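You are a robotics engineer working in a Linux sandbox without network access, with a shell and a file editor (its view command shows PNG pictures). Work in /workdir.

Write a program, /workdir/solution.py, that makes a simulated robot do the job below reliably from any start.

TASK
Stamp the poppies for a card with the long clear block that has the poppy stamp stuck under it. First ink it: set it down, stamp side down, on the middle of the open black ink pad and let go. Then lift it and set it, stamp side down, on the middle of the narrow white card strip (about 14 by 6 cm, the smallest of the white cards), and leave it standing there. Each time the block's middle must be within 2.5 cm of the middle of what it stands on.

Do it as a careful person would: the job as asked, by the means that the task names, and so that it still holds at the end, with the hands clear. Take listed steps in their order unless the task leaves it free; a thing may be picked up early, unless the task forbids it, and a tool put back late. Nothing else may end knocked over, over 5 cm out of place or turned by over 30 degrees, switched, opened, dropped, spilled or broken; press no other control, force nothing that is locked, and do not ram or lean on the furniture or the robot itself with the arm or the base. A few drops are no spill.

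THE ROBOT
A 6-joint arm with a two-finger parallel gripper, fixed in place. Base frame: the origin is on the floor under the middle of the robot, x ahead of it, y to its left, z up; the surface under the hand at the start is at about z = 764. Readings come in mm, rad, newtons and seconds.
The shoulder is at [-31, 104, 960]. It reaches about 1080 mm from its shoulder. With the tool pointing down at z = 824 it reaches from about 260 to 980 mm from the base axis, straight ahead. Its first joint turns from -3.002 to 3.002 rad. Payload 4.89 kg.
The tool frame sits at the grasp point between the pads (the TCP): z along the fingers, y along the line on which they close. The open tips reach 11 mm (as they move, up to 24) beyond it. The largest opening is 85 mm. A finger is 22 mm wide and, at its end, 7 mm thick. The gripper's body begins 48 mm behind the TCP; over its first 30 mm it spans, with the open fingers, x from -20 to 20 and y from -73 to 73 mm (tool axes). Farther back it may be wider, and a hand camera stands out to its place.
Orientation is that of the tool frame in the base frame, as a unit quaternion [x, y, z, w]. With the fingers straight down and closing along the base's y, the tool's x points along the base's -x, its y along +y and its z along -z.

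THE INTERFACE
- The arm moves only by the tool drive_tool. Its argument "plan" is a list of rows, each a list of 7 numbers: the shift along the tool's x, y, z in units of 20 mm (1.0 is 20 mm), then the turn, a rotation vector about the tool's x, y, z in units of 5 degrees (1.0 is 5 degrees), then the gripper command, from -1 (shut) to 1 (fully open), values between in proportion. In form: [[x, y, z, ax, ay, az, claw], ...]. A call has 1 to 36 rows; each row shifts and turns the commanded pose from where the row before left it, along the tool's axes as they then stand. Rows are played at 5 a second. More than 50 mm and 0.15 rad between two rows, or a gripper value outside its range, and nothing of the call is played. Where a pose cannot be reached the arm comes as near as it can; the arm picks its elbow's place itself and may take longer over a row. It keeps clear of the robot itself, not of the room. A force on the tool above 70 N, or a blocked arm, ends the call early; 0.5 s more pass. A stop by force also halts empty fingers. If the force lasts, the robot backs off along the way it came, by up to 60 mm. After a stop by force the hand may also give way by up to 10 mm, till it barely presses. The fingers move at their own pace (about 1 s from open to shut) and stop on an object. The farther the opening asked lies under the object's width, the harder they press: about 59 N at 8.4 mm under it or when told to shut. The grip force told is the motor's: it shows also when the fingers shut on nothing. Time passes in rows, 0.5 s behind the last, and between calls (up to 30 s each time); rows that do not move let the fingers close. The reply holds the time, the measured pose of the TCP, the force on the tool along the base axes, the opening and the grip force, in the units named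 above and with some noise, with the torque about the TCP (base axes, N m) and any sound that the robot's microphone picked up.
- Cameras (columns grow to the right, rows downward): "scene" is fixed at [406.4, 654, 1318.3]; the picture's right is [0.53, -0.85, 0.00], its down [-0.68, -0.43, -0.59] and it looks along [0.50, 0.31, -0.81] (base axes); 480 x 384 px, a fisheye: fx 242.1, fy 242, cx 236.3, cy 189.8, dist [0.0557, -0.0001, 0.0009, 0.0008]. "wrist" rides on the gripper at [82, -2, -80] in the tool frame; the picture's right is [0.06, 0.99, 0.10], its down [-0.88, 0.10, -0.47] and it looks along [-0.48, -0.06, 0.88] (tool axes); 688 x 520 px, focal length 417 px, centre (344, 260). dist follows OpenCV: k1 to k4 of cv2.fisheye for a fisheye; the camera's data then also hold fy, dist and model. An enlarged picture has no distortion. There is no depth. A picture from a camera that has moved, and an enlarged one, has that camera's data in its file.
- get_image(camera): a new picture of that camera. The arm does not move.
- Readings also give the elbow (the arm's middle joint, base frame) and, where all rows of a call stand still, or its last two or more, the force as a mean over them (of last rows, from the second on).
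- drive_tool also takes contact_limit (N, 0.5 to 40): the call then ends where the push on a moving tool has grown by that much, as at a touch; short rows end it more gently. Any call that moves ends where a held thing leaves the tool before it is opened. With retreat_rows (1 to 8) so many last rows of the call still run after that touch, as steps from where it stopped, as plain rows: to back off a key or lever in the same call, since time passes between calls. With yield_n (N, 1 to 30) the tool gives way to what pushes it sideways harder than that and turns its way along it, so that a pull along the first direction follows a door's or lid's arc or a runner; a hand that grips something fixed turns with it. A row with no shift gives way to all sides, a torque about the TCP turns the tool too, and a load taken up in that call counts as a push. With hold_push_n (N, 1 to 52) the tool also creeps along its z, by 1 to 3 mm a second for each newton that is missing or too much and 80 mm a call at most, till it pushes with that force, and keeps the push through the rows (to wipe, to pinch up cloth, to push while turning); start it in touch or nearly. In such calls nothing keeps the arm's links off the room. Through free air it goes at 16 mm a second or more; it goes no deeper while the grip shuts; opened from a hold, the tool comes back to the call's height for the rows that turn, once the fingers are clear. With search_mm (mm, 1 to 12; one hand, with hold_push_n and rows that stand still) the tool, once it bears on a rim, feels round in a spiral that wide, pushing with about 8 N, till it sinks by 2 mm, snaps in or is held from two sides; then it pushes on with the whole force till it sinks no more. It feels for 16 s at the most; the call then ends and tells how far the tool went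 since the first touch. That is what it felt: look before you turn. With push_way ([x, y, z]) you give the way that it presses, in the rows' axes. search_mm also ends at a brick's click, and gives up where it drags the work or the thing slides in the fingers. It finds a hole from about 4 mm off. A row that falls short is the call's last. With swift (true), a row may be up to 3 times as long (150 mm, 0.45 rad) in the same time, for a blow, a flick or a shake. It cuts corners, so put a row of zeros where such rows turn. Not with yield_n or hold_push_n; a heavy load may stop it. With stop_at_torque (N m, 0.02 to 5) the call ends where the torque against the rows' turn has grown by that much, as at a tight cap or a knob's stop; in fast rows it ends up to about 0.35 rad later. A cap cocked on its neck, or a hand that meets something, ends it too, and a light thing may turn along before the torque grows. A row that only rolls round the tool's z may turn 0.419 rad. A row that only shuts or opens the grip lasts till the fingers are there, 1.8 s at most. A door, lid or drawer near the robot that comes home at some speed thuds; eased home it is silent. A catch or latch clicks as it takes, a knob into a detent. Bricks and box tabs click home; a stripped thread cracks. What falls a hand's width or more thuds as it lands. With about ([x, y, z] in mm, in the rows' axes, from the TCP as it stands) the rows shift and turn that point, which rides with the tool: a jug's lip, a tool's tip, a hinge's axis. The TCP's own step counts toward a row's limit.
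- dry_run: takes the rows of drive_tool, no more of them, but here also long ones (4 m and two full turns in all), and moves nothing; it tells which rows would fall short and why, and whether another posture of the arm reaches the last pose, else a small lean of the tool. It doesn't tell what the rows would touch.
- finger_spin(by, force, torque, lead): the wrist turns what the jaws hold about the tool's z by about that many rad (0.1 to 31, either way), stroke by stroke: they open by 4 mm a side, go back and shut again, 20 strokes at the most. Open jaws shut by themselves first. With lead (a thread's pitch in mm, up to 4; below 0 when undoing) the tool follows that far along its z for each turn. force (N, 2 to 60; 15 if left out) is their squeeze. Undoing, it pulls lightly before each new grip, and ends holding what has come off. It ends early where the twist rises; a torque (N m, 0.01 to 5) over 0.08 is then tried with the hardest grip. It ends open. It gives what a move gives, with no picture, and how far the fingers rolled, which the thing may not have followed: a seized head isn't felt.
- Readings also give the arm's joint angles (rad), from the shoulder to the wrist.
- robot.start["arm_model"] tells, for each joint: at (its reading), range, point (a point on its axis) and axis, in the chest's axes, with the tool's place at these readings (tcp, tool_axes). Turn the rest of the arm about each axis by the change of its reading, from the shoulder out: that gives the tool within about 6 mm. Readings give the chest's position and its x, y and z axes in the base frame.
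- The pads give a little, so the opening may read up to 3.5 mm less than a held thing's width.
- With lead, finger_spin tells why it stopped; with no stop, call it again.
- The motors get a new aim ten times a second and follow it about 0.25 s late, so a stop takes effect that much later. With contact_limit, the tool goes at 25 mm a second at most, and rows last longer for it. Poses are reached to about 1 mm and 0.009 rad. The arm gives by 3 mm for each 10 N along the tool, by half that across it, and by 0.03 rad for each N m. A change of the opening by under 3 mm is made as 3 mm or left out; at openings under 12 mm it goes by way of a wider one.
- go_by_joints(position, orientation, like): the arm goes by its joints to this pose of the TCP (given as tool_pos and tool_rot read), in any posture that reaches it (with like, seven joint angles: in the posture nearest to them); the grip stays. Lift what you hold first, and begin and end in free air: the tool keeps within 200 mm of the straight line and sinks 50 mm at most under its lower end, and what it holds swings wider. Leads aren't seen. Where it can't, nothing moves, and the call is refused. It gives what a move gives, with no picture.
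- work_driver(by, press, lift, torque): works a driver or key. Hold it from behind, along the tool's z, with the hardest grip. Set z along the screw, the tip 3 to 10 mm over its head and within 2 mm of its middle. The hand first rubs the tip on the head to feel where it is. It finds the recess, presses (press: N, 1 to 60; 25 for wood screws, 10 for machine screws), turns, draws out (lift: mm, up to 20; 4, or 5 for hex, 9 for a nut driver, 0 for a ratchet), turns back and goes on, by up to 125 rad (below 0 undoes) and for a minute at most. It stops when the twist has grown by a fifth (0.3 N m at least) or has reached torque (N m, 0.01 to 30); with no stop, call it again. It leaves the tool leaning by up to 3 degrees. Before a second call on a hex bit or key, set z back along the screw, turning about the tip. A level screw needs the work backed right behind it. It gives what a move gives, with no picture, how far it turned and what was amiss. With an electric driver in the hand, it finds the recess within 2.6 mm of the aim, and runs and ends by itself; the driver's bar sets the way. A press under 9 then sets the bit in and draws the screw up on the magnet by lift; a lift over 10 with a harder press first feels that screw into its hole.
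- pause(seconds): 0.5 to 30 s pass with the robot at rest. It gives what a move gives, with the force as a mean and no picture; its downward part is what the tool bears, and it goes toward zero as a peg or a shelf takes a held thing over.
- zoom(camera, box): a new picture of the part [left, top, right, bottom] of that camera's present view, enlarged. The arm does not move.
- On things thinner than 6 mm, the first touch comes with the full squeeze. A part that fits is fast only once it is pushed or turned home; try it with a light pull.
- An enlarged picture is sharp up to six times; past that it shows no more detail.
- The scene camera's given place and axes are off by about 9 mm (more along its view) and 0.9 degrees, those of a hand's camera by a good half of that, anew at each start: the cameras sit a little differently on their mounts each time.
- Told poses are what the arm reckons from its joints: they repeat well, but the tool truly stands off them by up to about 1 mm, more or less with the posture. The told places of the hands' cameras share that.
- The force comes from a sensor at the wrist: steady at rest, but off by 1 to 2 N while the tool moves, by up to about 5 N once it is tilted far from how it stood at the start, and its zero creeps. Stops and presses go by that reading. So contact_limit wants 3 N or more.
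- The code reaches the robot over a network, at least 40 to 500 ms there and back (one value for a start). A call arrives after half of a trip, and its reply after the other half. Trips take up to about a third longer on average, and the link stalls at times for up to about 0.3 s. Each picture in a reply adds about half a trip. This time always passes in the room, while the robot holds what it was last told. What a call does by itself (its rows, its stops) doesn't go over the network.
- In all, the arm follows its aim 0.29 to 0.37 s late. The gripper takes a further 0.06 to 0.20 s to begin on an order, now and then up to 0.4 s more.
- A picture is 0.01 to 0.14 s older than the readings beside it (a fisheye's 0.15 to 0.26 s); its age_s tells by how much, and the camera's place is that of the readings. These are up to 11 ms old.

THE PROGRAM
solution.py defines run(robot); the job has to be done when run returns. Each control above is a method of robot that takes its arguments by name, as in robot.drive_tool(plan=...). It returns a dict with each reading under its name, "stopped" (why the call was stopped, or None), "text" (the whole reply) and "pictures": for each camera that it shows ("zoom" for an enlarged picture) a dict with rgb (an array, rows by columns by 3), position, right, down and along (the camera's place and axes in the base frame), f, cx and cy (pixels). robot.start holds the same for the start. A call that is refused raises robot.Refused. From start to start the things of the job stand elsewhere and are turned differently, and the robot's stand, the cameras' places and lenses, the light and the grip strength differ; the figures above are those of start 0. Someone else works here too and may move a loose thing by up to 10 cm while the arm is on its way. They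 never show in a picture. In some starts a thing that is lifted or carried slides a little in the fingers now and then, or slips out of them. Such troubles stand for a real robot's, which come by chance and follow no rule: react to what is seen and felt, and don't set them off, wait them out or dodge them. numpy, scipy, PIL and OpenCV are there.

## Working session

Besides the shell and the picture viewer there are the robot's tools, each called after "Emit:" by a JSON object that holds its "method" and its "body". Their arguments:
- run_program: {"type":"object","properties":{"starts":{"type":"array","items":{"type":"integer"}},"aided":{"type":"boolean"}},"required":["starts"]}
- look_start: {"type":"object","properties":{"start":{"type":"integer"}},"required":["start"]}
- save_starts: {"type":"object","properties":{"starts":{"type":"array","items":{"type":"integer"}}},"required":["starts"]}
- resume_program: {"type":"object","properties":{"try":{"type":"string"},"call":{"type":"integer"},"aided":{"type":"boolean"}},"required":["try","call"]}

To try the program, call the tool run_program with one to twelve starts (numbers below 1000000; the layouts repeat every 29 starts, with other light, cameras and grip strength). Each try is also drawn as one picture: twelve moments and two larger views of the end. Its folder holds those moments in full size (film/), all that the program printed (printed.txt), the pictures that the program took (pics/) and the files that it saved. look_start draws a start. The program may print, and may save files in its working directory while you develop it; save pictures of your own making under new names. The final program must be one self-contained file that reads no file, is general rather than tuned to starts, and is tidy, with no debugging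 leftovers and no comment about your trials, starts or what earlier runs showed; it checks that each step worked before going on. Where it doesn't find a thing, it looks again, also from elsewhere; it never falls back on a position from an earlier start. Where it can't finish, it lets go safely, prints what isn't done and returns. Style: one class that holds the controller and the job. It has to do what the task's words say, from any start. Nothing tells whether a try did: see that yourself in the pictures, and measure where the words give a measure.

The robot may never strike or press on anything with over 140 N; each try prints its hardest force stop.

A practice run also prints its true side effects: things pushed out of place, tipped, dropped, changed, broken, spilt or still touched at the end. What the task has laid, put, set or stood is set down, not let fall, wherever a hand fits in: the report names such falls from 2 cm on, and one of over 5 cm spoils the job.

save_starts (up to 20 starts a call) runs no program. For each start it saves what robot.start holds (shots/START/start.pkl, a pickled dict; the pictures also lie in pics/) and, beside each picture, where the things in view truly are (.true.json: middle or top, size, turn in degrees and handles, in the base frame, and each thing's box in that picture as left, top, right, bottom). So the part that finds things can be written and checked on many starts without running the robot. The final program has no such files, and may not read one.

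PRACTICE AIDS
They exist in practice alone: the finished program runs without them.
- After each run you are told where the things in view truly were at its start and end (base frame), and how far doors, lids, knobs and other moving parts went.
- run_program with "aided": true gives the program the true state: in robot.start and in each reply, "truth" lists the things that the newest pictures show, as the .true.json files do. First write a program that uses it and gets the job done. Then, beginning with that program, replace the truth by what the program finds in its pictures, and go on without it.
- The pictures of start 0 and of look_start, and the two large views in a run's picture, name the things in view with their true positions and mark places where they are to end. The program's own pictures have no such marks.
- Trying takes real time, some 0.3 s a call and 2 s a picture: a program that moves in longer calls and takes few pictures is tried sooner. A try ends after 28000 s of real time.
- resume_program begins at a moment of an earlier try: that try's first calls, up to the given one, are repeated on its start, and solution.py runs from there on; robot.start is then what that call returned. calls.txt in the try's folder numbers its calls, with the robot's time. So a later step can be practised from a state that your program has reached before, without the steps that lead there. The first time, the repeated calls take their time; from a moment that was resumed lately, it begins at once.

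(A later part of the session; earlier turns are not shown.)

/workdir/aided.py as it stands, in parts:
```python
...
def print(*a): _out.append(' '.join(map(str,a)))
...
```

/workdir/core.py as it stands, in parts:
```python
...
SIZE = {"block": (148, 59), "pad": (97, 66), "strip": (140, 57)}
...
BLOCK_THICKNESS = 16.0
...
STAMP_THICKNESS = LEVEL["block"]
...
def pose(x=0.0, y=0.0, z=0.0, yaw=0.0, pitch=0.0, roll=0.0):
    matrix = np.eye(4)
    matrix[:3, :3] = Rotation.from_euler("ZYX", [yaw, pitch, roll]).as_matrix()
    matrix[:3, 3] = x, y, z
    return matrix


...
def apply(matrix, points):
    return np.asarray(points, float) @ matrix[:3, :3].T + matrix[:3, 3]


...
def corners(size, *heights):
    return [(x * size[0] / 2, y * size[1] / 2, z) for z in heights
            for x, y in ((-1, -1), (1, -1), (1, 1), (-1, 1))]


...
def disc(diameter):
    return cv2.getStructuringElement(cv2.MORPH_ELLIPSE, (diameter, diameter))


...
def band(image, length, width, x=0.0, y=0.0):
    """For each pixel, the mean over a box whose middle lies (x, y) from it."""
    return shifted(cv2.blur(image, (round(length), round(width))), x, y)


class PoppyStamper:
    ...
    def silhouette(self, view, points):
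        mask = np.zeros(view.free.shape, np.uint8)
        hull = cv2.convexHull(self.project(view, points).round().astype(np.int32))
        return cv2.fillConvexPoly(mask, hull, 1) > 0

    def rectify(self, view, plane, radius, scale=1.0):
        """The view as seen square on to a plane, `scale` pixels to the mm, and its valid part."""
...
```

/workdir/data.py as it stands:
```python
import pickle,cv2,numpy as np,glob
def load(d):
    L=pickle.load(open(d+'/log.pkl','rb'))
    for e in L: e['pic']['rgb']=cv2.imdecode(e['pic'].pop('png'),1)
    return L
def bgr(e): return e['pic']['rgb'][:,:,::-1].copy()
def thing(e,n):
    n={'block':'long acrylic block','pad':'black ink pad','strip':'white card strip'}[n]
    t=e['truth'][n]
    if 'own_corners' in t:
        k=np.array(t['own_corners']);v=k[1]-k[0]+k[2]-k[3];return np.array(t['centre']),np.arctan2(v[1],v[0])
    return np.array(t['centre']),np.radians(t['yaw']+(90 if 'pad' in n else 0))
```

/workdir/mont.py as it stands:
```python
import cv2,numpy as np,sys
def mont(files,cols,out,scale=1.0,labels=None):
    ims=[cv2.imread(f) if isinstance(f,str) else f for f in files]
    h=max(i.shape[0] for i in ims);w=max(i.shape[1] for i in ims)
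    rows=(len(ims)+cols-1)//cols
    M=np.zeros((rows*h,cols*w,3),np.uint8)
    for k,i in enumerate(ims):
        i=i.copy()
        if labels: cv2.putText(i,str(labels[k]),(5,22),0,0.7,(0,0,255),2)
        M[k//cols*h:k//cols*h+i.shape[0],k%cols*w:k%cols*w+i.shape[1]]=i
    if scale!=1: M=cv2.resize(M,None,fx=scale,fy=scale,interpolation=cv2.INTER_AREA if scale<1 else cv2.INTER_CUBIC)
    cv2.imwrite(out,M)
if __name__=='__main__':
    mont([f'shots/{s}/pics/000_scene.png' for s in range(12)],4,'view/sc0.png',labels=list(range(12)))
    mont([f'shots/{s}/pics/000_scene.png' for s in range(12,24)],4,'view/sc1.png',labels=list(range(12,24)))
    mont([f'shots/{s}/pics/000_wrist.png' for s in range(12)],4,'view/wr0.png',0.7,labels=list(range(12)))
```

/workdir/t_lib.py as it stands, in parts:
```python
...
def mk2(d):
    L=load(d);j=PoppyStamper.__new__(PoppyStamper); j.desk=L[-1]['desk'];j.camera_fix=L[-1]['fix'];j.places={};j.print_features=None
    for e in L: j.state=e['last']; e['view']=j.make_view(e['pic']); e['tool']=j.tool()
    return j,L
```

Emit:
{"method": "run_program", "body": {"starts": [1015,1016,1018,1019,1023,1031,1036,1037,1038,1039,1040,1042]}}

```text
start 1015: the program ran to its end; ended at 202 s after 70 calls; force stops 0; side effects: none; picture: runs/013_start1015/film.png
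truly, at the start (base frame, mm): long acrylic block middle [574.0, 425.0, 775.0], turned -33.0 degrees; black ink pad middle [496.0, 752.0, 776.0], turned 153.0 degrees; white card strip middle [329.0, 760.0, 769.0], its own corners [[258.0, 783.0, 769.0], [364.0, 693.0, 769.0], [401.0, 737.0, 769.0], [294.0, 827.0, 770.0]], 100% lying open; stamp cleaner spray trigger middle [789.0, 191.0, 944.0], turned to -0.0 degrees (shut 0.0, open 20.0); poppy field cling stamp middle [574.0, 423.0, 766.0], turned 147.0 degrees; stamp scrub pad middle [725.0, 303.0, 771.0], turned -42.0 degrees; stamp cleaner spray middle [818.0, 202.0, 876.0], turned 21.0 degrees
truly, at the end (base frame, mm): long acrylic block middle [329.0, 758.0, 780.0], turned 140.0 degrees; black ink pad middle [496.0, 752.0, 776.0], turned 152.0 degrees; white card strip middle [329.0, 760.0, 768.0], its own corners [[258.0, 783.0, 769.0], [364.0, 693.0, 769.0], [401.0, 737.0, 769.0], [294.0, 827.0, 769.0]], 100% lying open; grid paper middle [317.0, 749.0, 767.0], its own corners [[62.0, 776.0, 767.0], [397.0, 504.0, 767.0], [573.0, 721.0, 767.0], [237.0, 993.0, 767.0]], 100% lying open; poppy field cling stamp middle [330.0, 759.0, 770.0], turned -40.0 degrees; folded white card base middle [310.0, 778.0, 768.0], its own corners [[223.0, 783.0, 769.0], [332.0, 694.0, 769.0], [332.0, 694.0, 767.0], [223.0, 783.0, 767.0]], 52% lying open; black cutting mat middle [360.0, 794.0, 765.0], turned -39.0 degrees; dragonfly cling stamp middle [207.0, 851.0, 771.0], turned -28.0 degrees
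truly, parts that move: stamp cleaner spray trigger turns from 0 (shut) to 20 (open) degrees: -0 at the start, -0 to -0 on the way, -0 at the end; poppy stamp case lid turns from 0 (shut) to 184 (open) degrees: -0 at the start, -0 to -0 on the way, -0 at the end
Done: the stamp was inked and stands on the middle of the strip.

start 1016: the program ran to its end; ended at 175 s after 70 calls; force stops 0; side effects: none; picture: runs/013_start1016/film.png
truly, at the start (base frame, mm): long acrylic block middle [715.0, 384.0, 774.0], turned -44.0 degrees; black ink pad middle [687.0, 636.0, 775.0], turned -64.0 degrees; white card strip middle [539.0, 760.0, 768.0], its own corners [[473.0, 796.0, 768.0], [560.0, 687.0, 768.0], [605.0, 723.0, 768.0], [517.0, 832.0, 769.0]], 100% lying open
truly, at the end (base frame, mm): long acrylic block middle [540.0, 761.0, 779.0], turned -52.0 degrees; black ink pad middle [689.0, 636.0, 775.0], turned -64.0 degrees; white card strip middle [539.0, 760.0, 767.0], its own corners [[473.0, 796.0, 768.0], [560.0, 687.0, 768.0], [605.0, 723.0, 768.0], [517.0, 832.0, 769.0]], 100% lying open; grid paper middle [525.0, 751.0, 766.0], its own corners [[279.0, 826.0, 766.0], [557.0, 496.0, 766.0], [771.0, 675.0, 766.0], [493.0, 1006.0, 766.0]], 100% lying open; poppy field cling stamp middle [539.0, 760.0, 769.0], turned 128.0 degrees; folded white card base middle [523.0, 781.0, 767.0], its own corners [[439.0, 802.0, 768.0], [528.0, 695.0, 768.0], [528.0, 695.0, 766.0], [439.0, 802.0, 766.0]], 52% lying open; black cutting mat middle [575.0, 788.0, 764.0], turned -50.0 degrees; dragonfly cling stamp middle [435.0, 872.0, 770.0], turned -39.0 degrees
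truly, parts that move: stamp cleaner spray trigger turns from 0 (shut) to 20 (open) degrees: -0 at the start, -0 to -0 on the way, -0 at the end; poppy stamp case lid turns from 0 (shut) to 184 (open) degrees: -0 at the start, -0 to -0 on the way, -0 at the end
Done: the stamp was inked and stands on the middle of the strip.

start 1018: the program ran to its end; ended at 188 s after 71 calls; force stops 0; side effects: none; picture: runs/013_start1018/film.png
truly, at the start (base frame, mm): long acrylic block middle [670.0, 329.0, 767.0], turned -43.0 degrees; black ink pad middle [563.0, 789.0, 767.0], turned 25.0 degrees; white card strip middle [490.0, 702.0, 760.0], its own corners [[424.0, 738.0, 760.0], [512.0, 630.0, 760.0], [557.0, 667.0, 760.0], [468.0, 775.0, 761.0]], 100% lying open; grid paper middle [476.0, 693.0, 758.0], its own corners [[230.0, 766.0, 758.0], [511.0, 439.0, 758.0], [723.0, 621.0, 758.0], [442.0, 948.0, 758.0]], 100% lying open; folded white card base middle [474.0, 724.0, 759.0], its own corners [[390.0, 744.0, 760.0], [481.0, 638.0, 760.0], [480.0, 637.0, 758.0], [390.0, 744.0, 758.0]], 52% lying open
truly, at the end (base frame, mm): long acrylic block middle [492.0, 702.0, 771.0], turned -51.0 degrees; black ink pad middle [563.0, 789.0, 767.0], turned 25.0 degrees; white card strip middle [490.0, 702.0, 760.0], its own corners [[424.0, 738.0, 760.0], [513.0, 630.0, 760.0], [557.0, 667.0, 760.0], [468.0, 774.0, 761.0]], 100% lying open; grid paper middle [476.0, 693.0, 758.0], its own corners [[230.0, 766.0, 758.0], [511.0, 439.0, 758.0], [723.0, 621.0, 758.0], [442.0, 948.0, 758.0]], 100% lying open; poppy field cling stamp middle [491.0, 701.0, 761.0], turned 129.0 degrees; folded white card base middle [474.0, 724.0,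 759.0], its own corners [[390.0, 744.0, 760.0], [481.0, 638.0, 760.0], [480.0, 637.0, 758.0], [390.0, 744.0, 758.0]], 52% lying open; black cutting mat middle [526.0, 731.0, 756.0], turned -49.0 degrees; dragonfly cling stamp middle [386.0, 814.0, 762.0], turned -38.0 degrees
truly, parts that move: poppy stamp case lid turns from 0 (shut) to 184 (open) degrees: -0 at the start, -0 to -0 on the way, -0 at the end
Done: the stamp was inked and stands on the middle of the strip.

start 1019: the program ran to its end; ended at 193 s after 70 calls; force stops 0; side effects: none; picture: runs/013_start1019/film.png
truly, at the start (base frame, mm): long acrylic block middle [699.0, 448.0, 777.0], turned -40.0 degrees; black ink pad middle [692.0, 767.0, 777.0], turned -20.0 degrees; white card strip middle [500.0, 811.0, 770.0], its own corners [[432.0, 843.0, 771.0], [526.0, 740.0, 770.0], [568.0, 779.0, 771.0], [474.0, 882.0, 771.0]], 100% lying open
truly, at the end (base frame, mm): long acrylic block middle [501.0, 811.0, 781.0], turned -48.0 degrees; black ink pad middle [691.0, 768.0, 777.0], turned -20.0 degrees; white card strip middle [500.0, 811.0, 770.0], its own corners [[432.0, 843.0, 771.0], [526.0, 740.0, 770.0], [568.0, 779.0, 770.0], [474.0, 882.0, 771.0]], 100% lying open; grid paper middle [487.0, 801.0, 768.0], its own corners [[237.0, 861.0, 768.0], [535.0, 549.0, 768.0], [737.0, 742.0, 768.0], [439.0, 1054.0, 768.0]], 100% lying open; poppy field cling stamp middle [501.0, 810.0, 771.0], turned 132.0 degrees; folded white card base middle [483.0, 832.0, 769.0], its own corners [[398.0, 847.0, 770.0], [494.0, 746.0, 770.0], [494.0, 746.0, 769.0], [398.0, 847.0, 769.0]], 52% lying open; black cutting mat middle [535.0, 841.0, 767.0], turned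 -46.0 degrees; dragonfly cling stamp middle [390.0, 917.0, 772.0], turned -35.0 degrees
truly, parts that move: stamp cleaner spray trigger turns from 0 (shut) to 20 (open) degrees: -0 at the start, -0 to -0 on the way, -0 at the end; poppy stamp case lid turns from 0 (shut) to 184 (open) degrees: -0 at the start, -0 to -0 on the way, -0 at the end
Done: the stamp was inked and stands on the middle of the strip.

start 1023: the program ran to its end; ended at 211 s after 83 calls; force stops 0; side effects: none; picture: runs/013_start1023/film.png
truly, at the start (base frame, mm): long acrylic block middle [691.0, 430.0, 774.0], turned -38.0 degrees; black ink pad middle [665.0, 763.0, 775.0], turned -35.0 degrees; white card strip middle [480.0, 787.0, 768.0], its own corners [[411.0, 817.0, 768.0], [508.0, 717.0, 768.0], [549.0, 757.0, 768.0], [452.0, 857.0, 768.0]], 100% lying open; grid paper middle [467.0, 777.0, 766.0], its own corners [[215.0, 829.0, 766.0], [523.0, 526.0, 766.0], [719.0, 725.0, 766.0], [411.0, 1028.0, 766.0]], 100% lying open; folded white card base middle [462.0, 807.0, 766.0], its own corners [[376.0, 820.0, 767.0], [476.0, 721.0, 767.0], [476.0, 721.0, 766.0], [376.0, 820.0, 766.0]], 52% lying open
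truly, at the end (base frame, mm): long acrylic block middle [479.0, 787.0, 779.0], turned -47.0 degrees; black ink pad middle [664.0, 762.0, 775.0], turned -35.0 degrees; white card strip middle [480.0, 786.0, 767.0], its own corners [[410.0, 816.0, 768.0], [508.0, 716.0, 768.0], [549.0, 756.0, 768.0], [451.0, 856.0, 768.0]], 100% lying open; grid paper middle [466.0, 776.0, 766.0], its own corners [[215.0, 829.0, 766.0], [522.0, 525.0, 766.0], [718.0, 724.0, 766.0], [411.0, 1027.0, 766.0]], 100% lying open; poppy field cling stamp middle [478.0, 786.0, 769.0], turned 133.0 degrees; folded white card base middle [462.0, 806.0, 766.0], its own corners [[376.0, 819.0, 767.0], [475.0, 721.0, 767.0], [475.0, 721.0, 766.0], [376.0, 819.0, 766.0]], 52% lying open; black cutting mat middle [514.0, 818.0, 764.0], turned -45.0 degrees; dragonfly cling stamp middle [366.0, 889.0, 769.0], turned -34.0 degrees
truly, parts that move: stamp cleaner spray trigger turns from 0 (shut) to 20 (open) degrees: -0 at the start, -0 to -0 on the way, -0 at the end; poppy stamp case lid turns from 0 (shut) to 184 (open) degrees: -0 at the start, -0 to -0 on the way, -0 at the end
Setback: stopped in row 5: the held thing left the tool; the commanded pose is now the measured one
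Done: the stamp was inked and stands on the middle of the strip.

start 1031: the program ran to its end; ended at 399 s after 143 calls; force stops 0; side effects: none; picture: runs/013_start1031/film.png
truly, at the start (base frame, mm): long acrylic block middle [730.0, 409.0, 774.0], turned -41.0 degrees; black ink pad middle [638.0, 843.0, 774.0], turned -92.0 degrees; white card strip middle [537.0, 776.0, 767.0], its own corners [[470.0, 809.0, 768.0], [562.0, 704.0, 767.0], [605.0, 742.0, 768.0], [512.0, 847.0, 768.0]], 100% lying open; grid paper middle [524.0, 766.0, 765.0], its own corners [[275.0, 830.0, 765.0], [567.0, 513.0, 765.0], [773.0, 702.0, 765.0], [480.0, 1020.0, 765.0]], 100% lying open
truly, at the end (base frame, mm): long acrylic block middle [537.0, 775.0, 778.0], turned 131.0 degrees; black ink pad middle [635.0, 843.0, 774.0], turned -89.0 degrees; white card strip middle [537.0, 775.0, 767.0], its own corners [[470.0, 809.0, 768.0], [562.0, 704.0, 767.0], [605.0, 742.0, 767.0], [512.0, 847.0, 768.0]], 100% lying open; grid paper middle [524.0, 766.0, 765.0], its own corners [[275.0, 830.0, 765.0], [567.0, 513.0, 765.0], [773.0, 702.0, 765.0], [480.0, 1020.0, 765.0]], 100% lying open; poppy field cling stamp middle [537.0, 776.0, 769.0], turned -49.0 degrees; folded white card base middle [521.0, 797.0, 766.0], its own corners [[436.0, 813.0, 767.0], [530.0, 710.0, 767.0], [530.0, 710.0, 766.0], [436.0, 813.0, 766.0]], 52% lying open; black cutting mat middle [572.0, 805.0, 764.0], turned -47.0 degrees; dragonfly cling stamp middle [429.0, 884.0, 769.0], turned -36.0 degrees
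truly, parts that move: stamp cleaner spray trigger turns from 0 (shut) to 20 (open) degrees: -0 at the start, -0 to -0 on the way, -0 at the end; poppy stamp case lid turns from 0 (shut) to 184 (open) degrees: -0 at the start, -0 to -0 on the way, -0 at the end
Setback: stopped in row 28: the held thing left the tool; the commanded pose is now the measured one
Setback: stopped in row 28: the held thing left the tool; the commanded pose is now the measured one
Setback: stopped in row 6: the held thing left the tool; the commanded pose is now the measured one
Done: the stamp was inked and stands on the middle of the strip.

start 1036: the program ran to its end; ended at 309 s after 112 calls; force stops 0; side effects: none; picture: runs/013_start1036/film.png
truly, at the start (base frame, mm): long acrylic block middle [706.0, 277.0, 767.0], turned -40.0 degrees; black ink pad middle [655.0, 548.0, 767.0], turned 10.0 degrees; white card strip middle [503.0, 639.0, 760.0], its own corners [[434.0, 670.0, 760.0], [530.0, 568.0, 760.0], [572.0, 607.0, 760.0], [476.0, 709.0, 761.0]], 100% lying open; grid paper middle [490.0, 629.0, 758.0], its own corners [[239.0, 686.0, 758.0], [540.0, 377.0, 758.0], [740.0, 571.0, 758.0], [439.0, 881.0, 758.0]], 100% lying open; folded white card base middle [486.0, 659.0, 759.0], its own corners [[400.0, 674.0, 760.0], [497.0, 573.0, 760.0], [497.0, 573.0, 758.0], [400.0, 674.0, 758.0]], 52% lying open; dragonfly cling stamp middle [392.0, 744.0, 762.0], turned -35.0 degrees; black cutting mat middle [537.0, 669.0, 756.0], turned -46.0 degrees; poppy stamp case lid middle [394.0, 818.0, 772.0], turned to -0.0 degrees (shut 0.0, open 184.0)
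truly, at the end (base frame, mm): long acrylic block middle [504.0, 639.0, 771.0], turned -48.0 degrees; black ink pad middle [659.0, 548.0, 767.0], turned 10.0 degrees; white card strip middle [503.0, 639.0, 760.0], its own corners [[435.0, 670.0, 760.0], [530.0, 568.0, 760.0], [572.0, 607.0, 760.0], [476.0, 709.0, 761.0]], 100% lying open; grid paper middle [490.0, 629.0, 758.0], its own corners [[239.0, 686.0, 758.0], [540.0, 377.0, 758.0], [740.0, 571.0, 758.0], [439.0, 881.0, 758.0]], 100% lying open; poppy field cling stamp middle [503.0, 638.0, 761.0], turned 132.0 degrees; folded white card base middle [486.0, 659.0, 759.0], its own corners [[400.0, 674.0, 760.0], [497.0, 573.0, 760.0], [497.0, 573.0, 759.0], [400.0, 674.0, 758.0]], 52% lying open; black cutting mat middle [537.0, 669.0, 756.0], turned -46.0 degrees; dragonfly cling stamp middle [392.0, 744.0, 762.0], turned -35.0 degrees
truly, parts that move: poppy stamp case lid turns from 0 (shut) to 184 (open) degrees: -0 at the start, -0 to -0 on the way, -0 at the end
Setback: the pad has been moved
Done: the stamp was inked and stands on the middle of the strip.

start 1037: the program ran to its end; ended at 194 s after 70 calls; force stops 0; side effects: none; picture: runs/013_start1037/film.png
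truly, at the start (base frame, mm): long acrylic block middle [704.0, 458.0, 771.0], turned -35.0 degrees; black ink pad middle [531.0, 607.0, 771.0], turned -169.0 degrees; white card strip middle [472.0, 802.0, 764.0], its own corners [[401.0, 827.0, 765.0], [505.0, 734.0, 764.0], [543.0, 776.0, 765.0], [439.0, 870.0, 765.0]], 100% lying open
truly, at the end (base frame, mm): long acrylic block middle [474.0, 801.0, 775.0], turned -42.0 degrees; black ink pad middle [531.0, 607.0, 771.0], turned -170.0 degrees; white card strip middle [472.0, 802.0, 764.0], its own corners [[401.0, 827.0, 765.0], [505.0, 734.0, 764.0], [543.0, 776.0, 765.0], [439.0, 870.0, 765.0]], 100% lying open; grid paper middle [460.0, 791.0, 762.0], its own corners [[205.0, 827.0, 762.0], [531.0, 544.0, 762.0], [714.0, 754.0, 762.0], [388.0, 1038.0, 762.0]], 100% lying open; poppy field cling stamp middle [474.0, 800.0, 765.0], turned 138.0 degrees; folded white card base middle [453.0, 821.0, 763.0], its own corners [[367.0, 828.0, 764.0], [472.0, 736.0, 764.0], [472.0, 736.0, 763.0], [367.0, 828.0, 763.0]], 52% lying open; black cutting mat middle [504.0, 835.0, 761.0], turned -41.0 degrees; dragonfly cling stamp middle [352.0, 897.0, 766.0], turned -30.0 degrees
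truly, parts that move: stamp cleaner spray trigger turns from 0 (shut) to 20 (open) degrees: -0 at the start, -0 to -0 on the way, -0 at the end; poppy stamp case lid turns from 0 (shut) to 184 (open) degrees: -0 at the start, -0 to -0 on the way, -0 at the end
Done: the stamp was inked and stands on the middle of the strip.

start 1038: the program ran to its end; ended at 192 s after 70 calls; force stops 0; side effects: none; picture: runs/013_start1038/film.png
truly, at the start (base frame, mm): long acrylic block middle [783.0, 316.0, 769.0], turned -40.0 degrees; black ink pad middle [767.0, 619.0, 770.0], turned 137.0 degrees; white card strip middle [580.0, 678.0, 763.0], its own corners [[512.0, 710.0, 763.0], [607.0, 607.0, 763.0], [649.0, 646.0, 763.0], [553.0, 748.0, 763.0]], 100% lying open
truly, at the end (base frame, mm): long acrylic block middle [581.0, 676.0, 774.0], turned -47.0 degrees; black ink pad middle [767.0, 619.0, 770.0], turned 137.0 degrees; white card strip middle [580.0, 678.0, 762.0], its own corners [[512.0, 710.0, 763.0], [607.0, 607.0, 762.0], [649.0, 646.0, 763.0], [553.0, 749.0, 763.0]], 100% lying open; grid paper middle [567.0, 668.0, 761.0], its own corners [[316.0, 726.0, 761.0], [617.0, 416.0, 761.0], [817.0, 611.0, 761.0], [517.0, 920.0, 761.0]], 100% lying open; poppy field cling stamp middle [581.0, 675.0, 764.0], turned 133.0 degrees; folded white card base middle [563.0, 698.0, 762.0], its own corners [[477.0, 713.0, 762.0], [574.0, 613.0, 762.0], [574.0, 612.0, 761.0], [477.0, 713.0, 761.0]], 52% lying open; black cutting mat middle [615.0, 708.0, 759.0], turned -46.0 degrees; dragonfly cling stamp middle [469.0, 783.0, 764.0], turned -35.0 degrees; poppy stamp case lid middle [471.0, 857.0, 775.0], turned to -0.0 degrees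 (shut 0.0, open 184.0)
truly, parts that move: poppy stamp case lid turns from 0 (shut) to 184 (open) degrees: -0 at the start, -0 to -0 on the way, -0 at the end
Done: the stamp was inked and stands on the middle of the strip.

start 1039: the program ran to its end; ended at 206 s after 71 calls; force stops 0; side effects: none; picture: runs/013_start1039/film.png
truly, at the start (base frame, mm): long acrylic block middle [682.0, 320.0, 762.0], turned -33.0 degrees; black ink pad middle [539.0, 706.0, 762.0], turned 42.0 degrees; white card strip middle [440.0, 657.0, 755.0], its own corners [[369.0, 681.0, 756.0], [475.0, 590.0, 755.0], [512.0, 633.0, 756.0], [406.0, 724.0, 756.0]], 100% lying open; grid paper middle [428.0, 646.0, 753.0], its own corners [[173.0, 675.0, 753.0], [506.0, 401.0, 753.0], [684.0, 617.0, 753.0], [350.0, 891.0, 753.0]], 100% lying open; folded white card base middle [421.0, 676.0, 754.0], its own corners [[334.0, 681.0, 755.0], [442.0, 592.0, 755.0], [442.0, 592.0, 754.0], [334.0, 681.0, 754.0]], 52% lying open; black cutting mat middle [471.0, 691.0, 752.0], turned -40.0 degrees; poppy field cling stamp middle [682.0, 318.0, 752.0], turned 147.0 degrees
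truly, at the end (base frame, mm): long acrylic block middle [443.0, 656.0, 766.0], turned -40.0 degrees; black ink pad middle [537.0, 705.0, 762.0], turned 42.0 degrees; white card strip middle [440.0, 657.0, 755.0], its own corners [[369.0, 681.0, 756.0], [474.0, 590.0, 755.0], [512.0, 633.0, 755.0], [406.0, 724.0, 756.0]], 100% lying open; grid paper middle [428.0, 646.0, 753.0], its own corners [[173.0, 675.0, 753.0], [506.0, 401.0, 753.0], [684.0, 617.0, 753.0], [350.0, 891.0, 753.0]], 100% lying open; poppy field cling stamp middle [443.0, 655.0, 756.0], turned 140.0 degrees; folded white card base middle [421.0, 676.0, 754.0], its own corners [[334.0, 681.0, 755.0], [442.0, 592.0, 755.0], [442.0, 592.0, 754.0], [334.0, 681.0, 754.0]], 52% lying open; black cutting mat middle [471.0, 691.0, 752.0], turned -40.0 degrees; dragonfly cling stamp middle [318.0, 749.0, 757.0], turned -29.0 degrees; poppy stamp case lid middle [312.0, 823.0, 767.0], turned to -0.0 degrees (shut 0.0, open 184.0)
truly, parts that move: poppy stamp case lid turns from 0 (shut) to 184 (open) degrees: -0 at the start, -0 to -0 on the way, -0 at the end; stamp cleaner spray trigger turns from 0 (shut) to 20 (open) degrees: -0 at the start, -0 to -0 on the way, -0 at the end
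Done: the stamp was inked and stands on the middle of the strip.

start 1040: the program ran to its end; ended at 181 s after 70 calls; force stops 0; side effects: none; picture: runs/013_start1040/film.png
truly, at the start (base frame, mm): long acrylic block middle [649.0, 323.0, 772.0], turned -34.0 degrees; black ink pad middle [445.0, 462.0, 772.0], turned 33.0 degrees; white card strip middle [411.0, 662.0, 765.0], its own corners [[340.0, 687.0, 766.0], [445.0, 595.0, 765.0], [482.0, 638.0, 765.0], [377.0, 730.0, 766.0]], 100% lying open; stamp cleaner spray trigger middle [859.0, 84.0, 940.0], turned to -0.0 degrees (shut 0.0, open 20.0); stamp cleaner spray middle [888.0, 95.0, 872.0], turned 20.0 degrees; stamp scrub pad middle [795.0, 202.0, 767.0], turned -24.0 degrees; poppy field cling stamp middle [649.0, 321.0, 762.0], turned 146.0 degrees
truly, at the end (base frame, mm): long acrylic block middle [410.0, 662.0, 776.0], turned -41.0 degrees; black ink pad middle [445.0, 462.0, 772.0], turned 33.0 degrees; white card strip middle [411.0, 662.0, 765.0], its own corners [[340.0, 687.0, 765.0], [445.0, 595.0, 765.0], [482.0, 638.0, 765.0], [378.0, 730.0, 766.0]], 100% lying open; grid paper middle [399.0, 651.0, 763.0], its own corners [[144.0, 684.0, 763.0], [474.0, 405.0, 763.0], [654.0, 619.0, 763.0], [324.0, 897.0, 763.0]], 100% lying open; poppy field cling stamp middle [410.0, 661.0, 766.0], turned 139.0 degrees; folded white card base middle [392.0, 681.0, 764.0], its own corners [[305.0, 687.0, 765.0], [412.0, 597.0, 765.0], [412.0, 597.0, 764.0], [305.0, 687.0, 764.0]], 52% lying open; black cutting mat middle [442.0, 696.0, 761.0], turned -40.0 degrees; dragonfly cling stamp middle [290.0, 756.0, 767.0], turned -29.0 degrees
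truly, parts that move: stamp cleaner spray trigger turns from 0 (shut) to 20 (open) degrees: -0 at the start, -0 to -0 on the way, -0 at the end; poppy stamp case lid turns from 0 (shut) to 184 (open) degrees: -0 at the start, -0 to -0 on the way, -0 at the end
Done: the stamp was inked and stands on the middle of the strip.

start 1042: the program ran to its end; ended at 182 s after 70 calls; force stops 0; side effects: none; picture: runs/013_start1042/film.png
truly, at the start (base frame, mm): long acrylic block middle [648.0, 432.0, 766.0], turned -36.0 degrees; black ink pad middle [503.0, 552.0, 767.0], turned -42.0 degrees; white card strip middle [421.0, 778.0, 759.0], its own corners [[350.0, 805.0, 760.0], [453.0, 710.0, 760.0], [491.0, 751.0, 760.0], [389.0, 847.0, 760.0]], 100% lying open; stamp cleaner spray middle [884.0, 205.0, 867.0], turned 51.0 degrees; stamp scrub pad middle [786.0, 301.0, 762.0], turned -49.0 degrees; poppy field cling stamp middle [649.0, 430.0, 756.0], turned 144.0 degrees
truly, at the end (base frame, mm): long acrylic block middle [420.0, 778.0, 771.0], turned 136.0 degrees; black ink pad middle [502.0, 552.0, 767.0], turned -41.0 degrees; white card strip middle [421.0, 778.0, 759.0], its own corners [[350.0, 805.0, 760.0], [453.0, 710.0, 760.0], [492.0, 751.0, 760.0], [389.0, 847.0, 760.0]], 100% lying open; grid paper middle [408.0, 767.0, 758.0], its own corners [[154.0, 807.0, 758.0], [476.0, 519.0, 758.0], [662.0, 727.0, 758.0], [341.0, 1015.0, 758.0]], 100% lying open; poppy field cling stamp middle [420.0, 779.0, 761.0], turned -44.0 degrees; folded white card base middle [402.0, 797.0, 758.0], its own corners [[316.0, 806.0, 759.0], [420.0, 712.0, 759.0], [420.0, 712.0, 758.0], [316.0, 806.0, 758.0]], 52% lying open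; black cutting mat middle [453.0, 811.0, 756.0], turned -42.0 degrees; dragonfly cling stamp middle [303.0, 875.0, 761.0], turned -31.0 degrees
truly, parts that move: poppy stamp case lid turns from 0 (shut) to 184 (open) degrees: -0 at the start, -0 to -0 on the way, -0 at the end
Done: the stamp was inked and stands on the middle of the strip.
```

```bash
cd /workdir && python brief.py 013; cat t_m3.py; cat show.sh
```

```text
013 1015 desk 766.0 s:87,87 P:76,90,66,28,39,32 p:85,87 B:13,12,30,33,33,31 b:31 p:84 h:18,18,18,18 ON-pad=2.6 CH0 s:87 h:19,20,19,19 ON-strip=3.0 CH0
013 1016 desk 762.5 s:89,85 P:36,61,65,85,83,36 p:88,85 B:10,11,10,15,23,24 b:29 p:88 h:19,19,19,19 ON-pad=0.1 CH0 s:88 h:18,18,22,22 ON-strip=1.4 CH0
013 1018 desk 755.0 s:91,90 P:45,89,69,46,85,56 p:88,92 B:12,15,11,33,12,32 b:31 p:88 h:21p18,21p18,21p18,21p18 ON-pad=1.0 CH0 s:88 h:21p18,21p18,20p18,21p18 ON-strip=1.6 CH0
013 1019 desk 766.0 s:95,93 P:29,55,57,41,64,37 p:74,74 B:10,13,22,7,29,24 b:29 p:76 h:22p25,24p23,23p23,24p23 ON-pad=2.3 CH0 s:95 h:22p25,22p24,35x3p19,35x3p20 ON-strip=1.0 CH0
013 1023 desk 763.2 s:90,88 P:25,70,58,39,78,40 p:88,88 B:8,11,18,11,28,21 b:27 p:88 h:22p24 p:89 h:22p24,22p24,25p22,25p22 ON-pad=0.9 CH0 s:90 h:22p17,22p17,22p18,22p18 ON-strip=1.1 CH0
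013 1031 desk 762.7 s:86,85 P:26,94,60,25,69,37 p:86,88 B:15,15,10,10,26,33 b:32 p:83 h:22x20p40,22x20p40,22x20p40,22x20p40 ON-pad=0.6 CH0 s:87 h:22p40,21p40 p:85 h:21p40,21p40,22p30,21p30 p:84 h:20x20p40,20x20p41,20x20p40,20x20p40 ON-pad=2.0 CH0 s:87 h:22p40,22p40,24p38,24p38 ON-strip=1.0 CH0
013 1036 desk 755.3 s:91,89 P:37,39,74,92,88,60 p:88,89 B:18,19,19,12,14,41 b:36 p:86 h:18,22,22,22 ON-pad=1.1 CH331 h:18,18,18,18 p:84 h:18,19,19,19 ON-pad=3.8 s:91 h:18,18,24,27 ON-strip=1.5 CH0
013 1037 desk 759.3 s:96,95 P:92,89,85,82,82,32 p:89,88 B:14,17,29,27,35,32 b:31 p:89 h:19,19,19,19 ON-pad=0.7 CH0 s:96 h:21p10,26p8,26p8,27p8 ON-strip=1.8 CH0
013 1038 desk 758.9 s:92,91 P:27,41,55,58,81,37 p:75,72 B:15,16,15,9,12,33 b:29 p:75 h:20p10,21p10,20p10,20p10 ON-pad=3.5 CH0 s:92 h:20p10,20p10,20p10,20p10 ON-strip=3.0 CH0
013 1039 desk 751.2 s:89,86 P:51,82,75,81,68,37 p:87,85 B:13,14,10,36,14,30 b:31 p:87 h:19,19,26,26 ON-pad=1.2 CH0 s:89 h:18,19,19,19 ON-strip=2.8 CH0
013 1040 desk 761.4 s:88,87 P:86,38,89,82,35,79 p:83,82 B:14,13,10,34,12,30 b:33 p:83 h:19,19,24,24 ON-pad=1.0 CH0 s:86 h:19,19,31,31 ON-strip=1.1 CH0
013 1042 desk 755.3 s:92,87 P:85,75,76,66,85,50 p:76,68 B:9,11,28,25,36,28 b:31 p:81 h:18,19,19,18 ON-pad=3.1 CH0 s:92 h:18,18,18,18 ON-strip=4.0 CH0
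import sys
from data import *
from mont import mont
L=load('runs/'+sys.argv[1]);ks=[int(k) for k in sys.argv[2].split(',')]
mont([bgr(L[k]) for k in ks],4,'view/m1.png',float(sys.argv[3]) if len(sys.argv)>3 else 0.65,[f"{k} {L[k]['tag'].replace('/snap/make_view','')[-28:]}" for k in ks])
grep -v '^view\|^fit_\|^find\|^carry' runs/$1/out.txt | sed -e 's/advance(<[^>]*>/adv(/' -e 's/track_block(\(v[0-9]*\) <[^>]*>/track(\1/' -e 's/ \[[0-9.]*s\]$//' -e 's/; the comm.*//' -e 's/plan_carry(.*) ->/plan/' | grep -v 'adv( 40.00) -> True' | cut -c1-150
```

```bash
cd /workdir && grep -v '^advance' runs/013_start1036/out.txt | sed -n 30,90p | cut -c1-200
```

```text
fit_block(v3 <516.1 636.5 755.3 | 0.0 0.0 0.0> 280) -> (0.19 <357.3 779.4 758.8 | 145.0 0.0 0.0>) [4.4s]
fit_block(v4 <497.9 492.9 755.3 | 0.0 0.0 0.0> 280) -> (0.12 <634.1 578.2 758.8 | 61.5 0.0 0.0>) [3.8s]
fit_block(v5 <744.4 613.1 755.3 | 0.0 0.0 0.0> 280) -> (0.14 <671.4 585.0 758.8 | 136.0 0.0 0.0>) [3.6s]
fit_block(v6 <698.8 330.9 755.3 | 0.0 0.0 0.0> 280) -> (0.41 <706.1 276.9 758.8 | 140.5 0.0 0.0>) [3.8s]
view 11 attempt/take_stock/find/inspect_block/snap
fit_block(v11 <706.1 276.9 758.8 | 140.5 0.0 0.0> 130) -> (0.36 <706.1 276.9 758.8 | 140.5 0.0 0.0>) [1.1s]
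track_block(v11 <706.1 276.9 758.8 | 140.5 0.0 0.0> 140) -> <706.1 276.9 758.8 | 140.5 0.0 0.0> [0.2s]
find(block) -> None [25.7s]
view 12 attempt/stamp_on/find/inspect_target/snap
fit_pad(v12 <654.3 548.7 776.3 | 100.0 0.0 0.0> 130) -> (0.86 <653.7 545.6 776.3 | 98.0 0.0 0.0>) [0.5s]
fit_felt(v12 <653.7 545.6 776.3 | 98.0 0.0 0.0>) -> <654.2 548.7 776.3 | 100.0 0.0 0.0> [0.1s]
find(pad) -> None [0.6s]
plan_hold(<706.1 276.9 758.8 | 140.5 0.0 0.0> pad) -> <0.0 0.0 18.4 | 180.0 0.0 0.0> [0.0s]
view 13 attempt/stamp_on/carry/pick/sight_block/snap
track_block(v13 <706.1 276.9 758.8 | 140.5 0.0 0.0> 110) -> <705.7 276.9 758.5 | 140.5 0.4 0.1> [0.2s]
set_fingers(73.00) -> None at <707.8 278.7 837.5 | -39.2 0.1 0.3> F[0.0, 0.3, -0.1] w73.2 g0.1 t102.3  [0.0s]
set_fingers(46.00) -> None at <705.0 277.0 776.6 | -39.5 0.2 0.3> F[0.9, 1.0, 1.7] w59.1 g94.5 t109.6  [0.0s]
view 14 attempt/stamp_on/carry/pick/measure_hold/snap
track_block(v14 <705.0 277.1 758.2 | 140.5 -0.2 -0.3> 40) -> <705.3 276.6 758.4 | 140.5 0.3 -0.1> [0.1s]
measure_hold() -> None hold <0.4 0.0 18.2 | 180.0 0.5 0.0> block <705.4 276.7 758.4 | 140.5 0.3 -0.3> [0.1s]
view 15 attempt/stamp_on/carry/convey/measure_hold/snap
track_block(v15 <705.6 276.9 805.9 | 140.5 0.3 -0.2> 40) -> <705.5 276.7 802.5 | 140.7 0.0 -0.1> [0.1s]
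measure_hold() -> None hold <0.5 0.0 21.6 | 180.0 0.2 0.0> block <705.7 276.9 802.5 | 140.5 0.0 -0.2> [0.1s]
view 16 attempt/stamp_on/carry/convey/measure_hold/snap
track_block(v16 <654.3 548.0 805.4 | 99.7 0.1 -0.1> 40) -> <654.2 548.5 805.3 | 99.9 0.2 -0.1> [0.1s]
measure_hold() -> None hold <0.0 0.0 21.7 | 180.0 0.2 0.0> block <654.2 548.5 805.3 | 99.7 0.2 -0.1> [0.1s]
view 17 attempt/stamp_on/carry/set_down/measure_hold/snap
track_block(v17 <653.9 548.7 780.2 | 100.2 0.2 -0.1> 40) -> <653.9 548.3 780.2 | 100.4 0.2 -0.2> [0.1s]
measure_hold() -> None hold <0.4 0.0 21.7 | 180.0 0.3 0.0> block <654.0 548.4 780.2 | 100.2 0.2 -0.1> [0.1s]
set_fingers(73.00) -> None at <653.9 548.8 801.7 | -79.8 0.1 0.1> F[0.0, 0.2, 0.0] w72.9 g0.1 t138.4  [0.0s]
view 18 attempt/stamp_on/carry/find/inspect_block/snap
track_block(v18 <654.0 548.4 765.8 | 100.2 0.0 0.0> 140) -> <656.1 548.3 780.5 | 100.3 0.3 0.1> [0.4s]
find(block) -> None [0.4s]
carry(pad) -> None [1.4s]
stands_on(pad) -> True [0.0s]
view 19 attempt/stamp_on/stayed_put/snap
covered_area((v12 v19) <654.2 548.7 776.3 | 100.0 0.0 0.0> (<706.1 276.9 758.8 | 140.5 0.0 0.0> <656.1 548.3 780.5 | 100.3 0.3 0.1>)) -> 331 [0.0s]
set_fingers(73.00) -> None at <600.3 490.5 1143.5 | 42.1 8.5 -0.1> F[0.6, 0.2, -0.7] w72.9 g0.1 t149.1  [0.0s]
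view 20 attempt/recover/find/inspect_block/snap
track_block(v20 <656.1 548.3 780.5 | 100.3 0.3 0.1> 140) -> <656.0 548.4 780.3 | 100.3 -0.1 -0.2> [0.4s]
find(block) -> None [0.4s]
plan_hold(<656.0 548.4 780.3 | 100.3 -0.1 -0.2> home) -> <0.0 0.0 18.4 | 0.0 0.0 0.0> [0.0s]
view 21 attempt/carry/pick/sight_block/snap
track_block(v21 <656.0 548.4 780.3 | 100.3 -0.1 -0.2> 110) -> <656.1 548.7 779.8 | 100.3 0.0 0.0> [0.3s]
set_fingers(73.00) -> None at <657.6 548.1 858.6 | 100.3 -0.3 -0.4> F[-0.1, 0.3, 0.7] w72.9 g0.1 t156.1  [0.0s]
set_fingers(46.00) -> None at <656.8 548.5 798.0 | 100.3 -0.3 0.2> F[0.1, 0.7, 0.4] w58.8 g94.8 t164.4  [0.0s]
view 22 attempt/carry/pick/measure_hold/snap
track_block(v22 <656.7 548.6 779.6 | 100.3 -0.3 0.2> 40) -> <657.6 549.0 779.8 | 100.4 -0.2 -0.2> [0.1s]
measure_hold() -> None hold <-0.3 0.0 18.2 | 0.0 -0.1 0.0> block <656.7 548.9 779.8 | 100.3 -0.2 0.2> [0.1s]
view 23 attempt/carry/convey/measure_hold/snap
track_block(v23 <656.9 548.6 806.6 | 100.3 -0.1 0.1> 40) -> <657.5 549.0 806.9 | 100.4 -0.2 -0.2> [0.1s]
measure_hold() -> None hold <-0.5 0.0 17.9 | 0.0 0.1 0.0> block <656.8 548.9 806.9 | 100.3 -0.2 0.1> [0.1s]
view 24 attempt/carry/convey/measure_hold/snap
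track_block(v24 <705.3 276.8 805.3 | 140.4 -0.1 -0.4> 40) -> <705.9 277.2 805.5 | 140.5 0.1 -0.6> [0.1s]
measure_hold() -> None hold <-0.4 0.0 17.7 | 0.0 -0.1 0.0> block <705.5 276.7 805.5 | 140.4 0.1 -0.4> [0.1s]
view 25 attempt/carry/set_down/measure_hold/snap
track_block(v25 <706.5 277.1 759.2 | 140.4 0.4 0.1> 40) -> <707.0 277.7 758.9 | 140.5 0.3 -0.3> [0.1s]
measure_hold() -> None hold <-0.4 0.0 18.0 | 0.0 -0.0 0.0> block <706.5 277.1 758.9 | 140.4 0.3 0.1> [0.1s]
set_fingers(73.00) -> None at <706.9 276.9 776.9 | 140.4 0.3 0.1> F[0.1, 0.3, 0.4] w72.9 g0.2 t194.0  [0.0s]
view 26 attempt/carry/find/inspect_block/snap
track_block(v26 <706.6 277.1 765.8 | 140.4 0.0 0.0> 140) -> <707.0 276.8 759.1 | 140.4 -0.2 0.2> [0.4s]
```

```bash
cd /workdir && for d in runs/01[0-3]*; do grep -o 'set_fingers(46.00).* g[0-9.]*' $d/out.txt | head -1 | sed 's/.* g//' ; done | sort -n | tr '\n' ' '; python t_m3.py 013_start1036 12,19,17,18 0.7
```

```text
26.0 37.9 40.2 47.3 47.6 60.9 66.1 72.9 73.6 73.7 74.1 79.7 79.7 79.9 87.5 88.3 88.7 94.5 95.9 96.5 
```

View /workdir/view/m1.png

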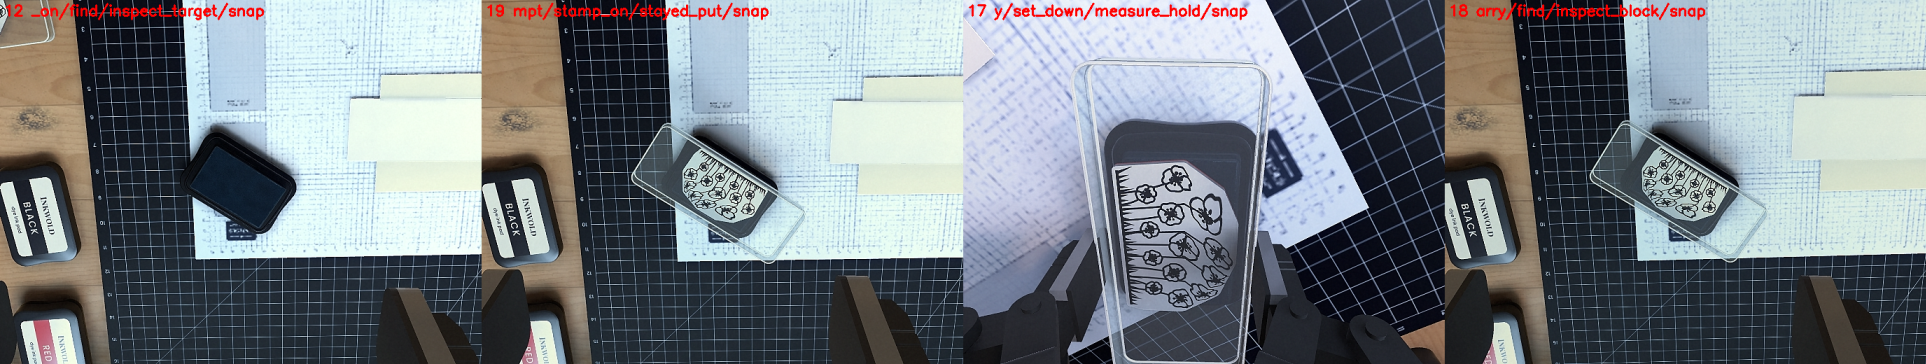

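```bash
cd /workdir && cat t_cov.py; cat t_lib.py; cat data.py
```

```text
import pickle,glob,json,core
from core import *
T={}
for d in glob.glob('shots/*'):
    s=int(d[6:])
    for f in glob.glob(d+'/pics/*.true.json'):
        j=json.load(open(f)); j=j if isinstance(j,list) else j.get('things',j)
        for t in j:
            if 'centre' in t: T.setdefault(t['name'],{})[s%29]=np.array(t['centre'])
N={'block':'long acrylic block','pad':'black ink pad','strip':'white card strip'}
pol=lambda p:(round(np.degrees(np.arctan2(p[1],p[0]-60))),round(np.hypot(p[1],p[0]-60)))
for n in list(N.values())+['stamp cleaner spray']: print(n,len(T[n]),sorted(pol(p) for p in T[n].values()))
class F(PoppyStamper):
    def move(s,g,step=0): s.state=dict(s.state,tool_pos=g[:3,3],tool_rot=Rotation.from_matrix(g[:3,:3]).as_quat())
    def snap(s):
        c=s.tool()@s.mount;return s.make_view(dict(s.robot.start['pictures']['wrist'],position=c[:3,3],right=c[:3,0],down=c[:3,1],along=c[:3,2]))
S=[pickle.load(open(f'shots/{s}/start.pkl','rb')) for s in range(0,29,2)]
for sw in [SWEEP,((70,730,0),(62,920,1.1),(48,700,0),(38,920,-1.1),(24,720,0)),((70,720,0),(66,920,-1.1),(52,920,1.1),(48,700,0),(36,900,-1.1),(24,720,0)),((70,740,0),(60,920,-1.1),(48,700,0),(42,920,1.1),(24,740,0)),WIDE_SWEEP]:
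    C={n:[] for n in N};rng=np.random.default_rng(0);nv=[]
    for st in S:
        j=F(SimpleNamespace(start=st));j.survey(sw);nv.append(len(j.overview))
        for n in N:
            for p in T[N[n]].values():
                c=0;P=pose(*p[:2],770,-0.7 if n!='pad' else rng.uniform(0,3))
                for v in j.overview:
                    k=apply(P,corners(np.add(SIZE[n],16),0));px=j.project(v,k)
                    c+=bool(gap(j.gaze_spot(v),P)<280 and (px>0).all() and (px<(688,520)).all() and v.free[j.silhouette(v,k)].mean()>0.97)
                C[n].append(c)
    print(sw,min(nv),{n:np.bincount(C[n]).tolist() for n in N})
from data import *
import core,sys,time,os,re
from core import *
def mk2(d):
    L=load(d);j=PoppyStamper.__new__(PoppyStamper); j.desk=L[-1]['desk'];j.camera_fix=L[-1]['fix'];j.places={};j.print_features=None
    for e in L: j.state=e['last']; e['view']=j.make_view(e['pic']); e['tool']=j.tool()
    return j,L
import pickle,cv2,numpy as np,glob
def load(d):
    L=pickle.load(open(d+'/log.pkl','rb'))
    for e in L: e['pic']['rgb']=cv2.imdecode(e['pic'].pop('png'),1)
    return L
def bgr(e): return e['pic']['rgb'][:,:,::-1].copy()
def thing(e,n):
    n={'block':'long acrylic block','pad':'black ink pad','strip':'white card strip'}[n]
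    t=e['truth'][n]
    if 'own_corners' in t:
        k=np.array(t['own_corners']);v=k[1]-k[0]+k[2]-k[3];return np.array(t['centre']),np.arctan2(v[1],v[0])
    return np.array(t['centre']),np.radians(t['yaw']+(90 if 'pad' in n else 0))
```

```bash
cd /workdir && cat > t_ca.py <<'E'
from t_lib import *
def P(s):
    a=[float(x) for x in s.replace('|',' ').split()];return pose(*a[:3],*np.radians(a[3:]))
def parts(self,views,place,blocks):
    shades, compared = [], np.float32(1)
    for view in views:
        masked = SimpleNamespace(**{**vars(view), "free": view.free.copy()})
        for block in blocks:
            body = apply(block, corners(SIZE["block"], -STAMP_THICKNESS, BLOCK_THICKNESS))
            masked.free[self.silhouette(view, body)] = 0
        image, valid = self.rectify(masked, place, 135)
        compared = compared * cv2.erode(valid, disc(11)).astype(np.float32)
        shades.append(image.mean(axis=2) / np.percentile(image, 95))
    textures = []
    for shade in shades:
        detail = cv2.GaussianBlur(shade, (0, 0), 0.8) - cv2.GaussianBlur(shade, (0, 0), 1.6)
        energy = band(compared * detail ** 2, 11, 11) / (band(compared, 11, 11) + 0.01)
        textures.append(np.sqrt(np.abs(energy)))
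    plain = textures[0] > 3 * textures[1] + 0.001
    black = band(shades[0] - shades[1], 5, 5) > 0.55
    return shades,compared,plain*compared>0,black*compared>0
ims=[]
for d in sorted(glob.glob('runs/01[1-3]*')):
    ls=[l for l in open(d+'/out.txt') if l.startswith('covered_area')]
    if not ls: continue
    j,L=mk2(d);o=d[5:]
    for l in ls:
        a,b=map(int,re.findall(r'v(\d+)',l));ps=[P(s) for s in re.findall(r'<([^<>]*\|[^<>]*)>',l)]
        sh,c,p,k=parts(j,(L[a]['view'],L[b]['view']),ps[0],ps[1:3])
        o+=f'  [{p.sum()} {k.sum()}]'
        if (p|k).sum()>20:
            im=[np.dstack([np.clip(s*200,0,255)*(0.6+0.4*c)]*3).astype(np.uint8) for s in sh];im[1][p]=(0,0,255);im[1][k]=(0,255,0)
            x=np.vstack(im);cv2.putText(x,d[5:],(0,15),0,0.5,(0,0,255));ims.append(x)
    print(o)
cv2.imwrite('view/m1.png',np.hstack(ims[-7:]))
E
python t_ca.py
```

```text
012_start15  [118 1295]  [0 0]  [0 0]
012_start17  [0 0]  [0 0]
012_start20  [0 0]  [0 0]
012_start9  [0 0]  [0 0]
013_start1015  [0 0]  [0 0]
013_start1016  [0 0]  [0 0]
013_start1018  [0 0]  [0 0]
013_start1019  [0 0]  [0 0]
013_start1023  [0 0]  [0 0]
013_start1031  [0 0]  [0 0]  [0 0]
013_start1036  [322 0]  [0 0]
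013_start1037  [0 0]  [0 0]
013_start1038  [0 0]  [0 0]
013_start1039  [0 0]  [0 0]
013_start1040  [0 0]  [0 0]
013_start1042  [0 0]  [0 0]
```

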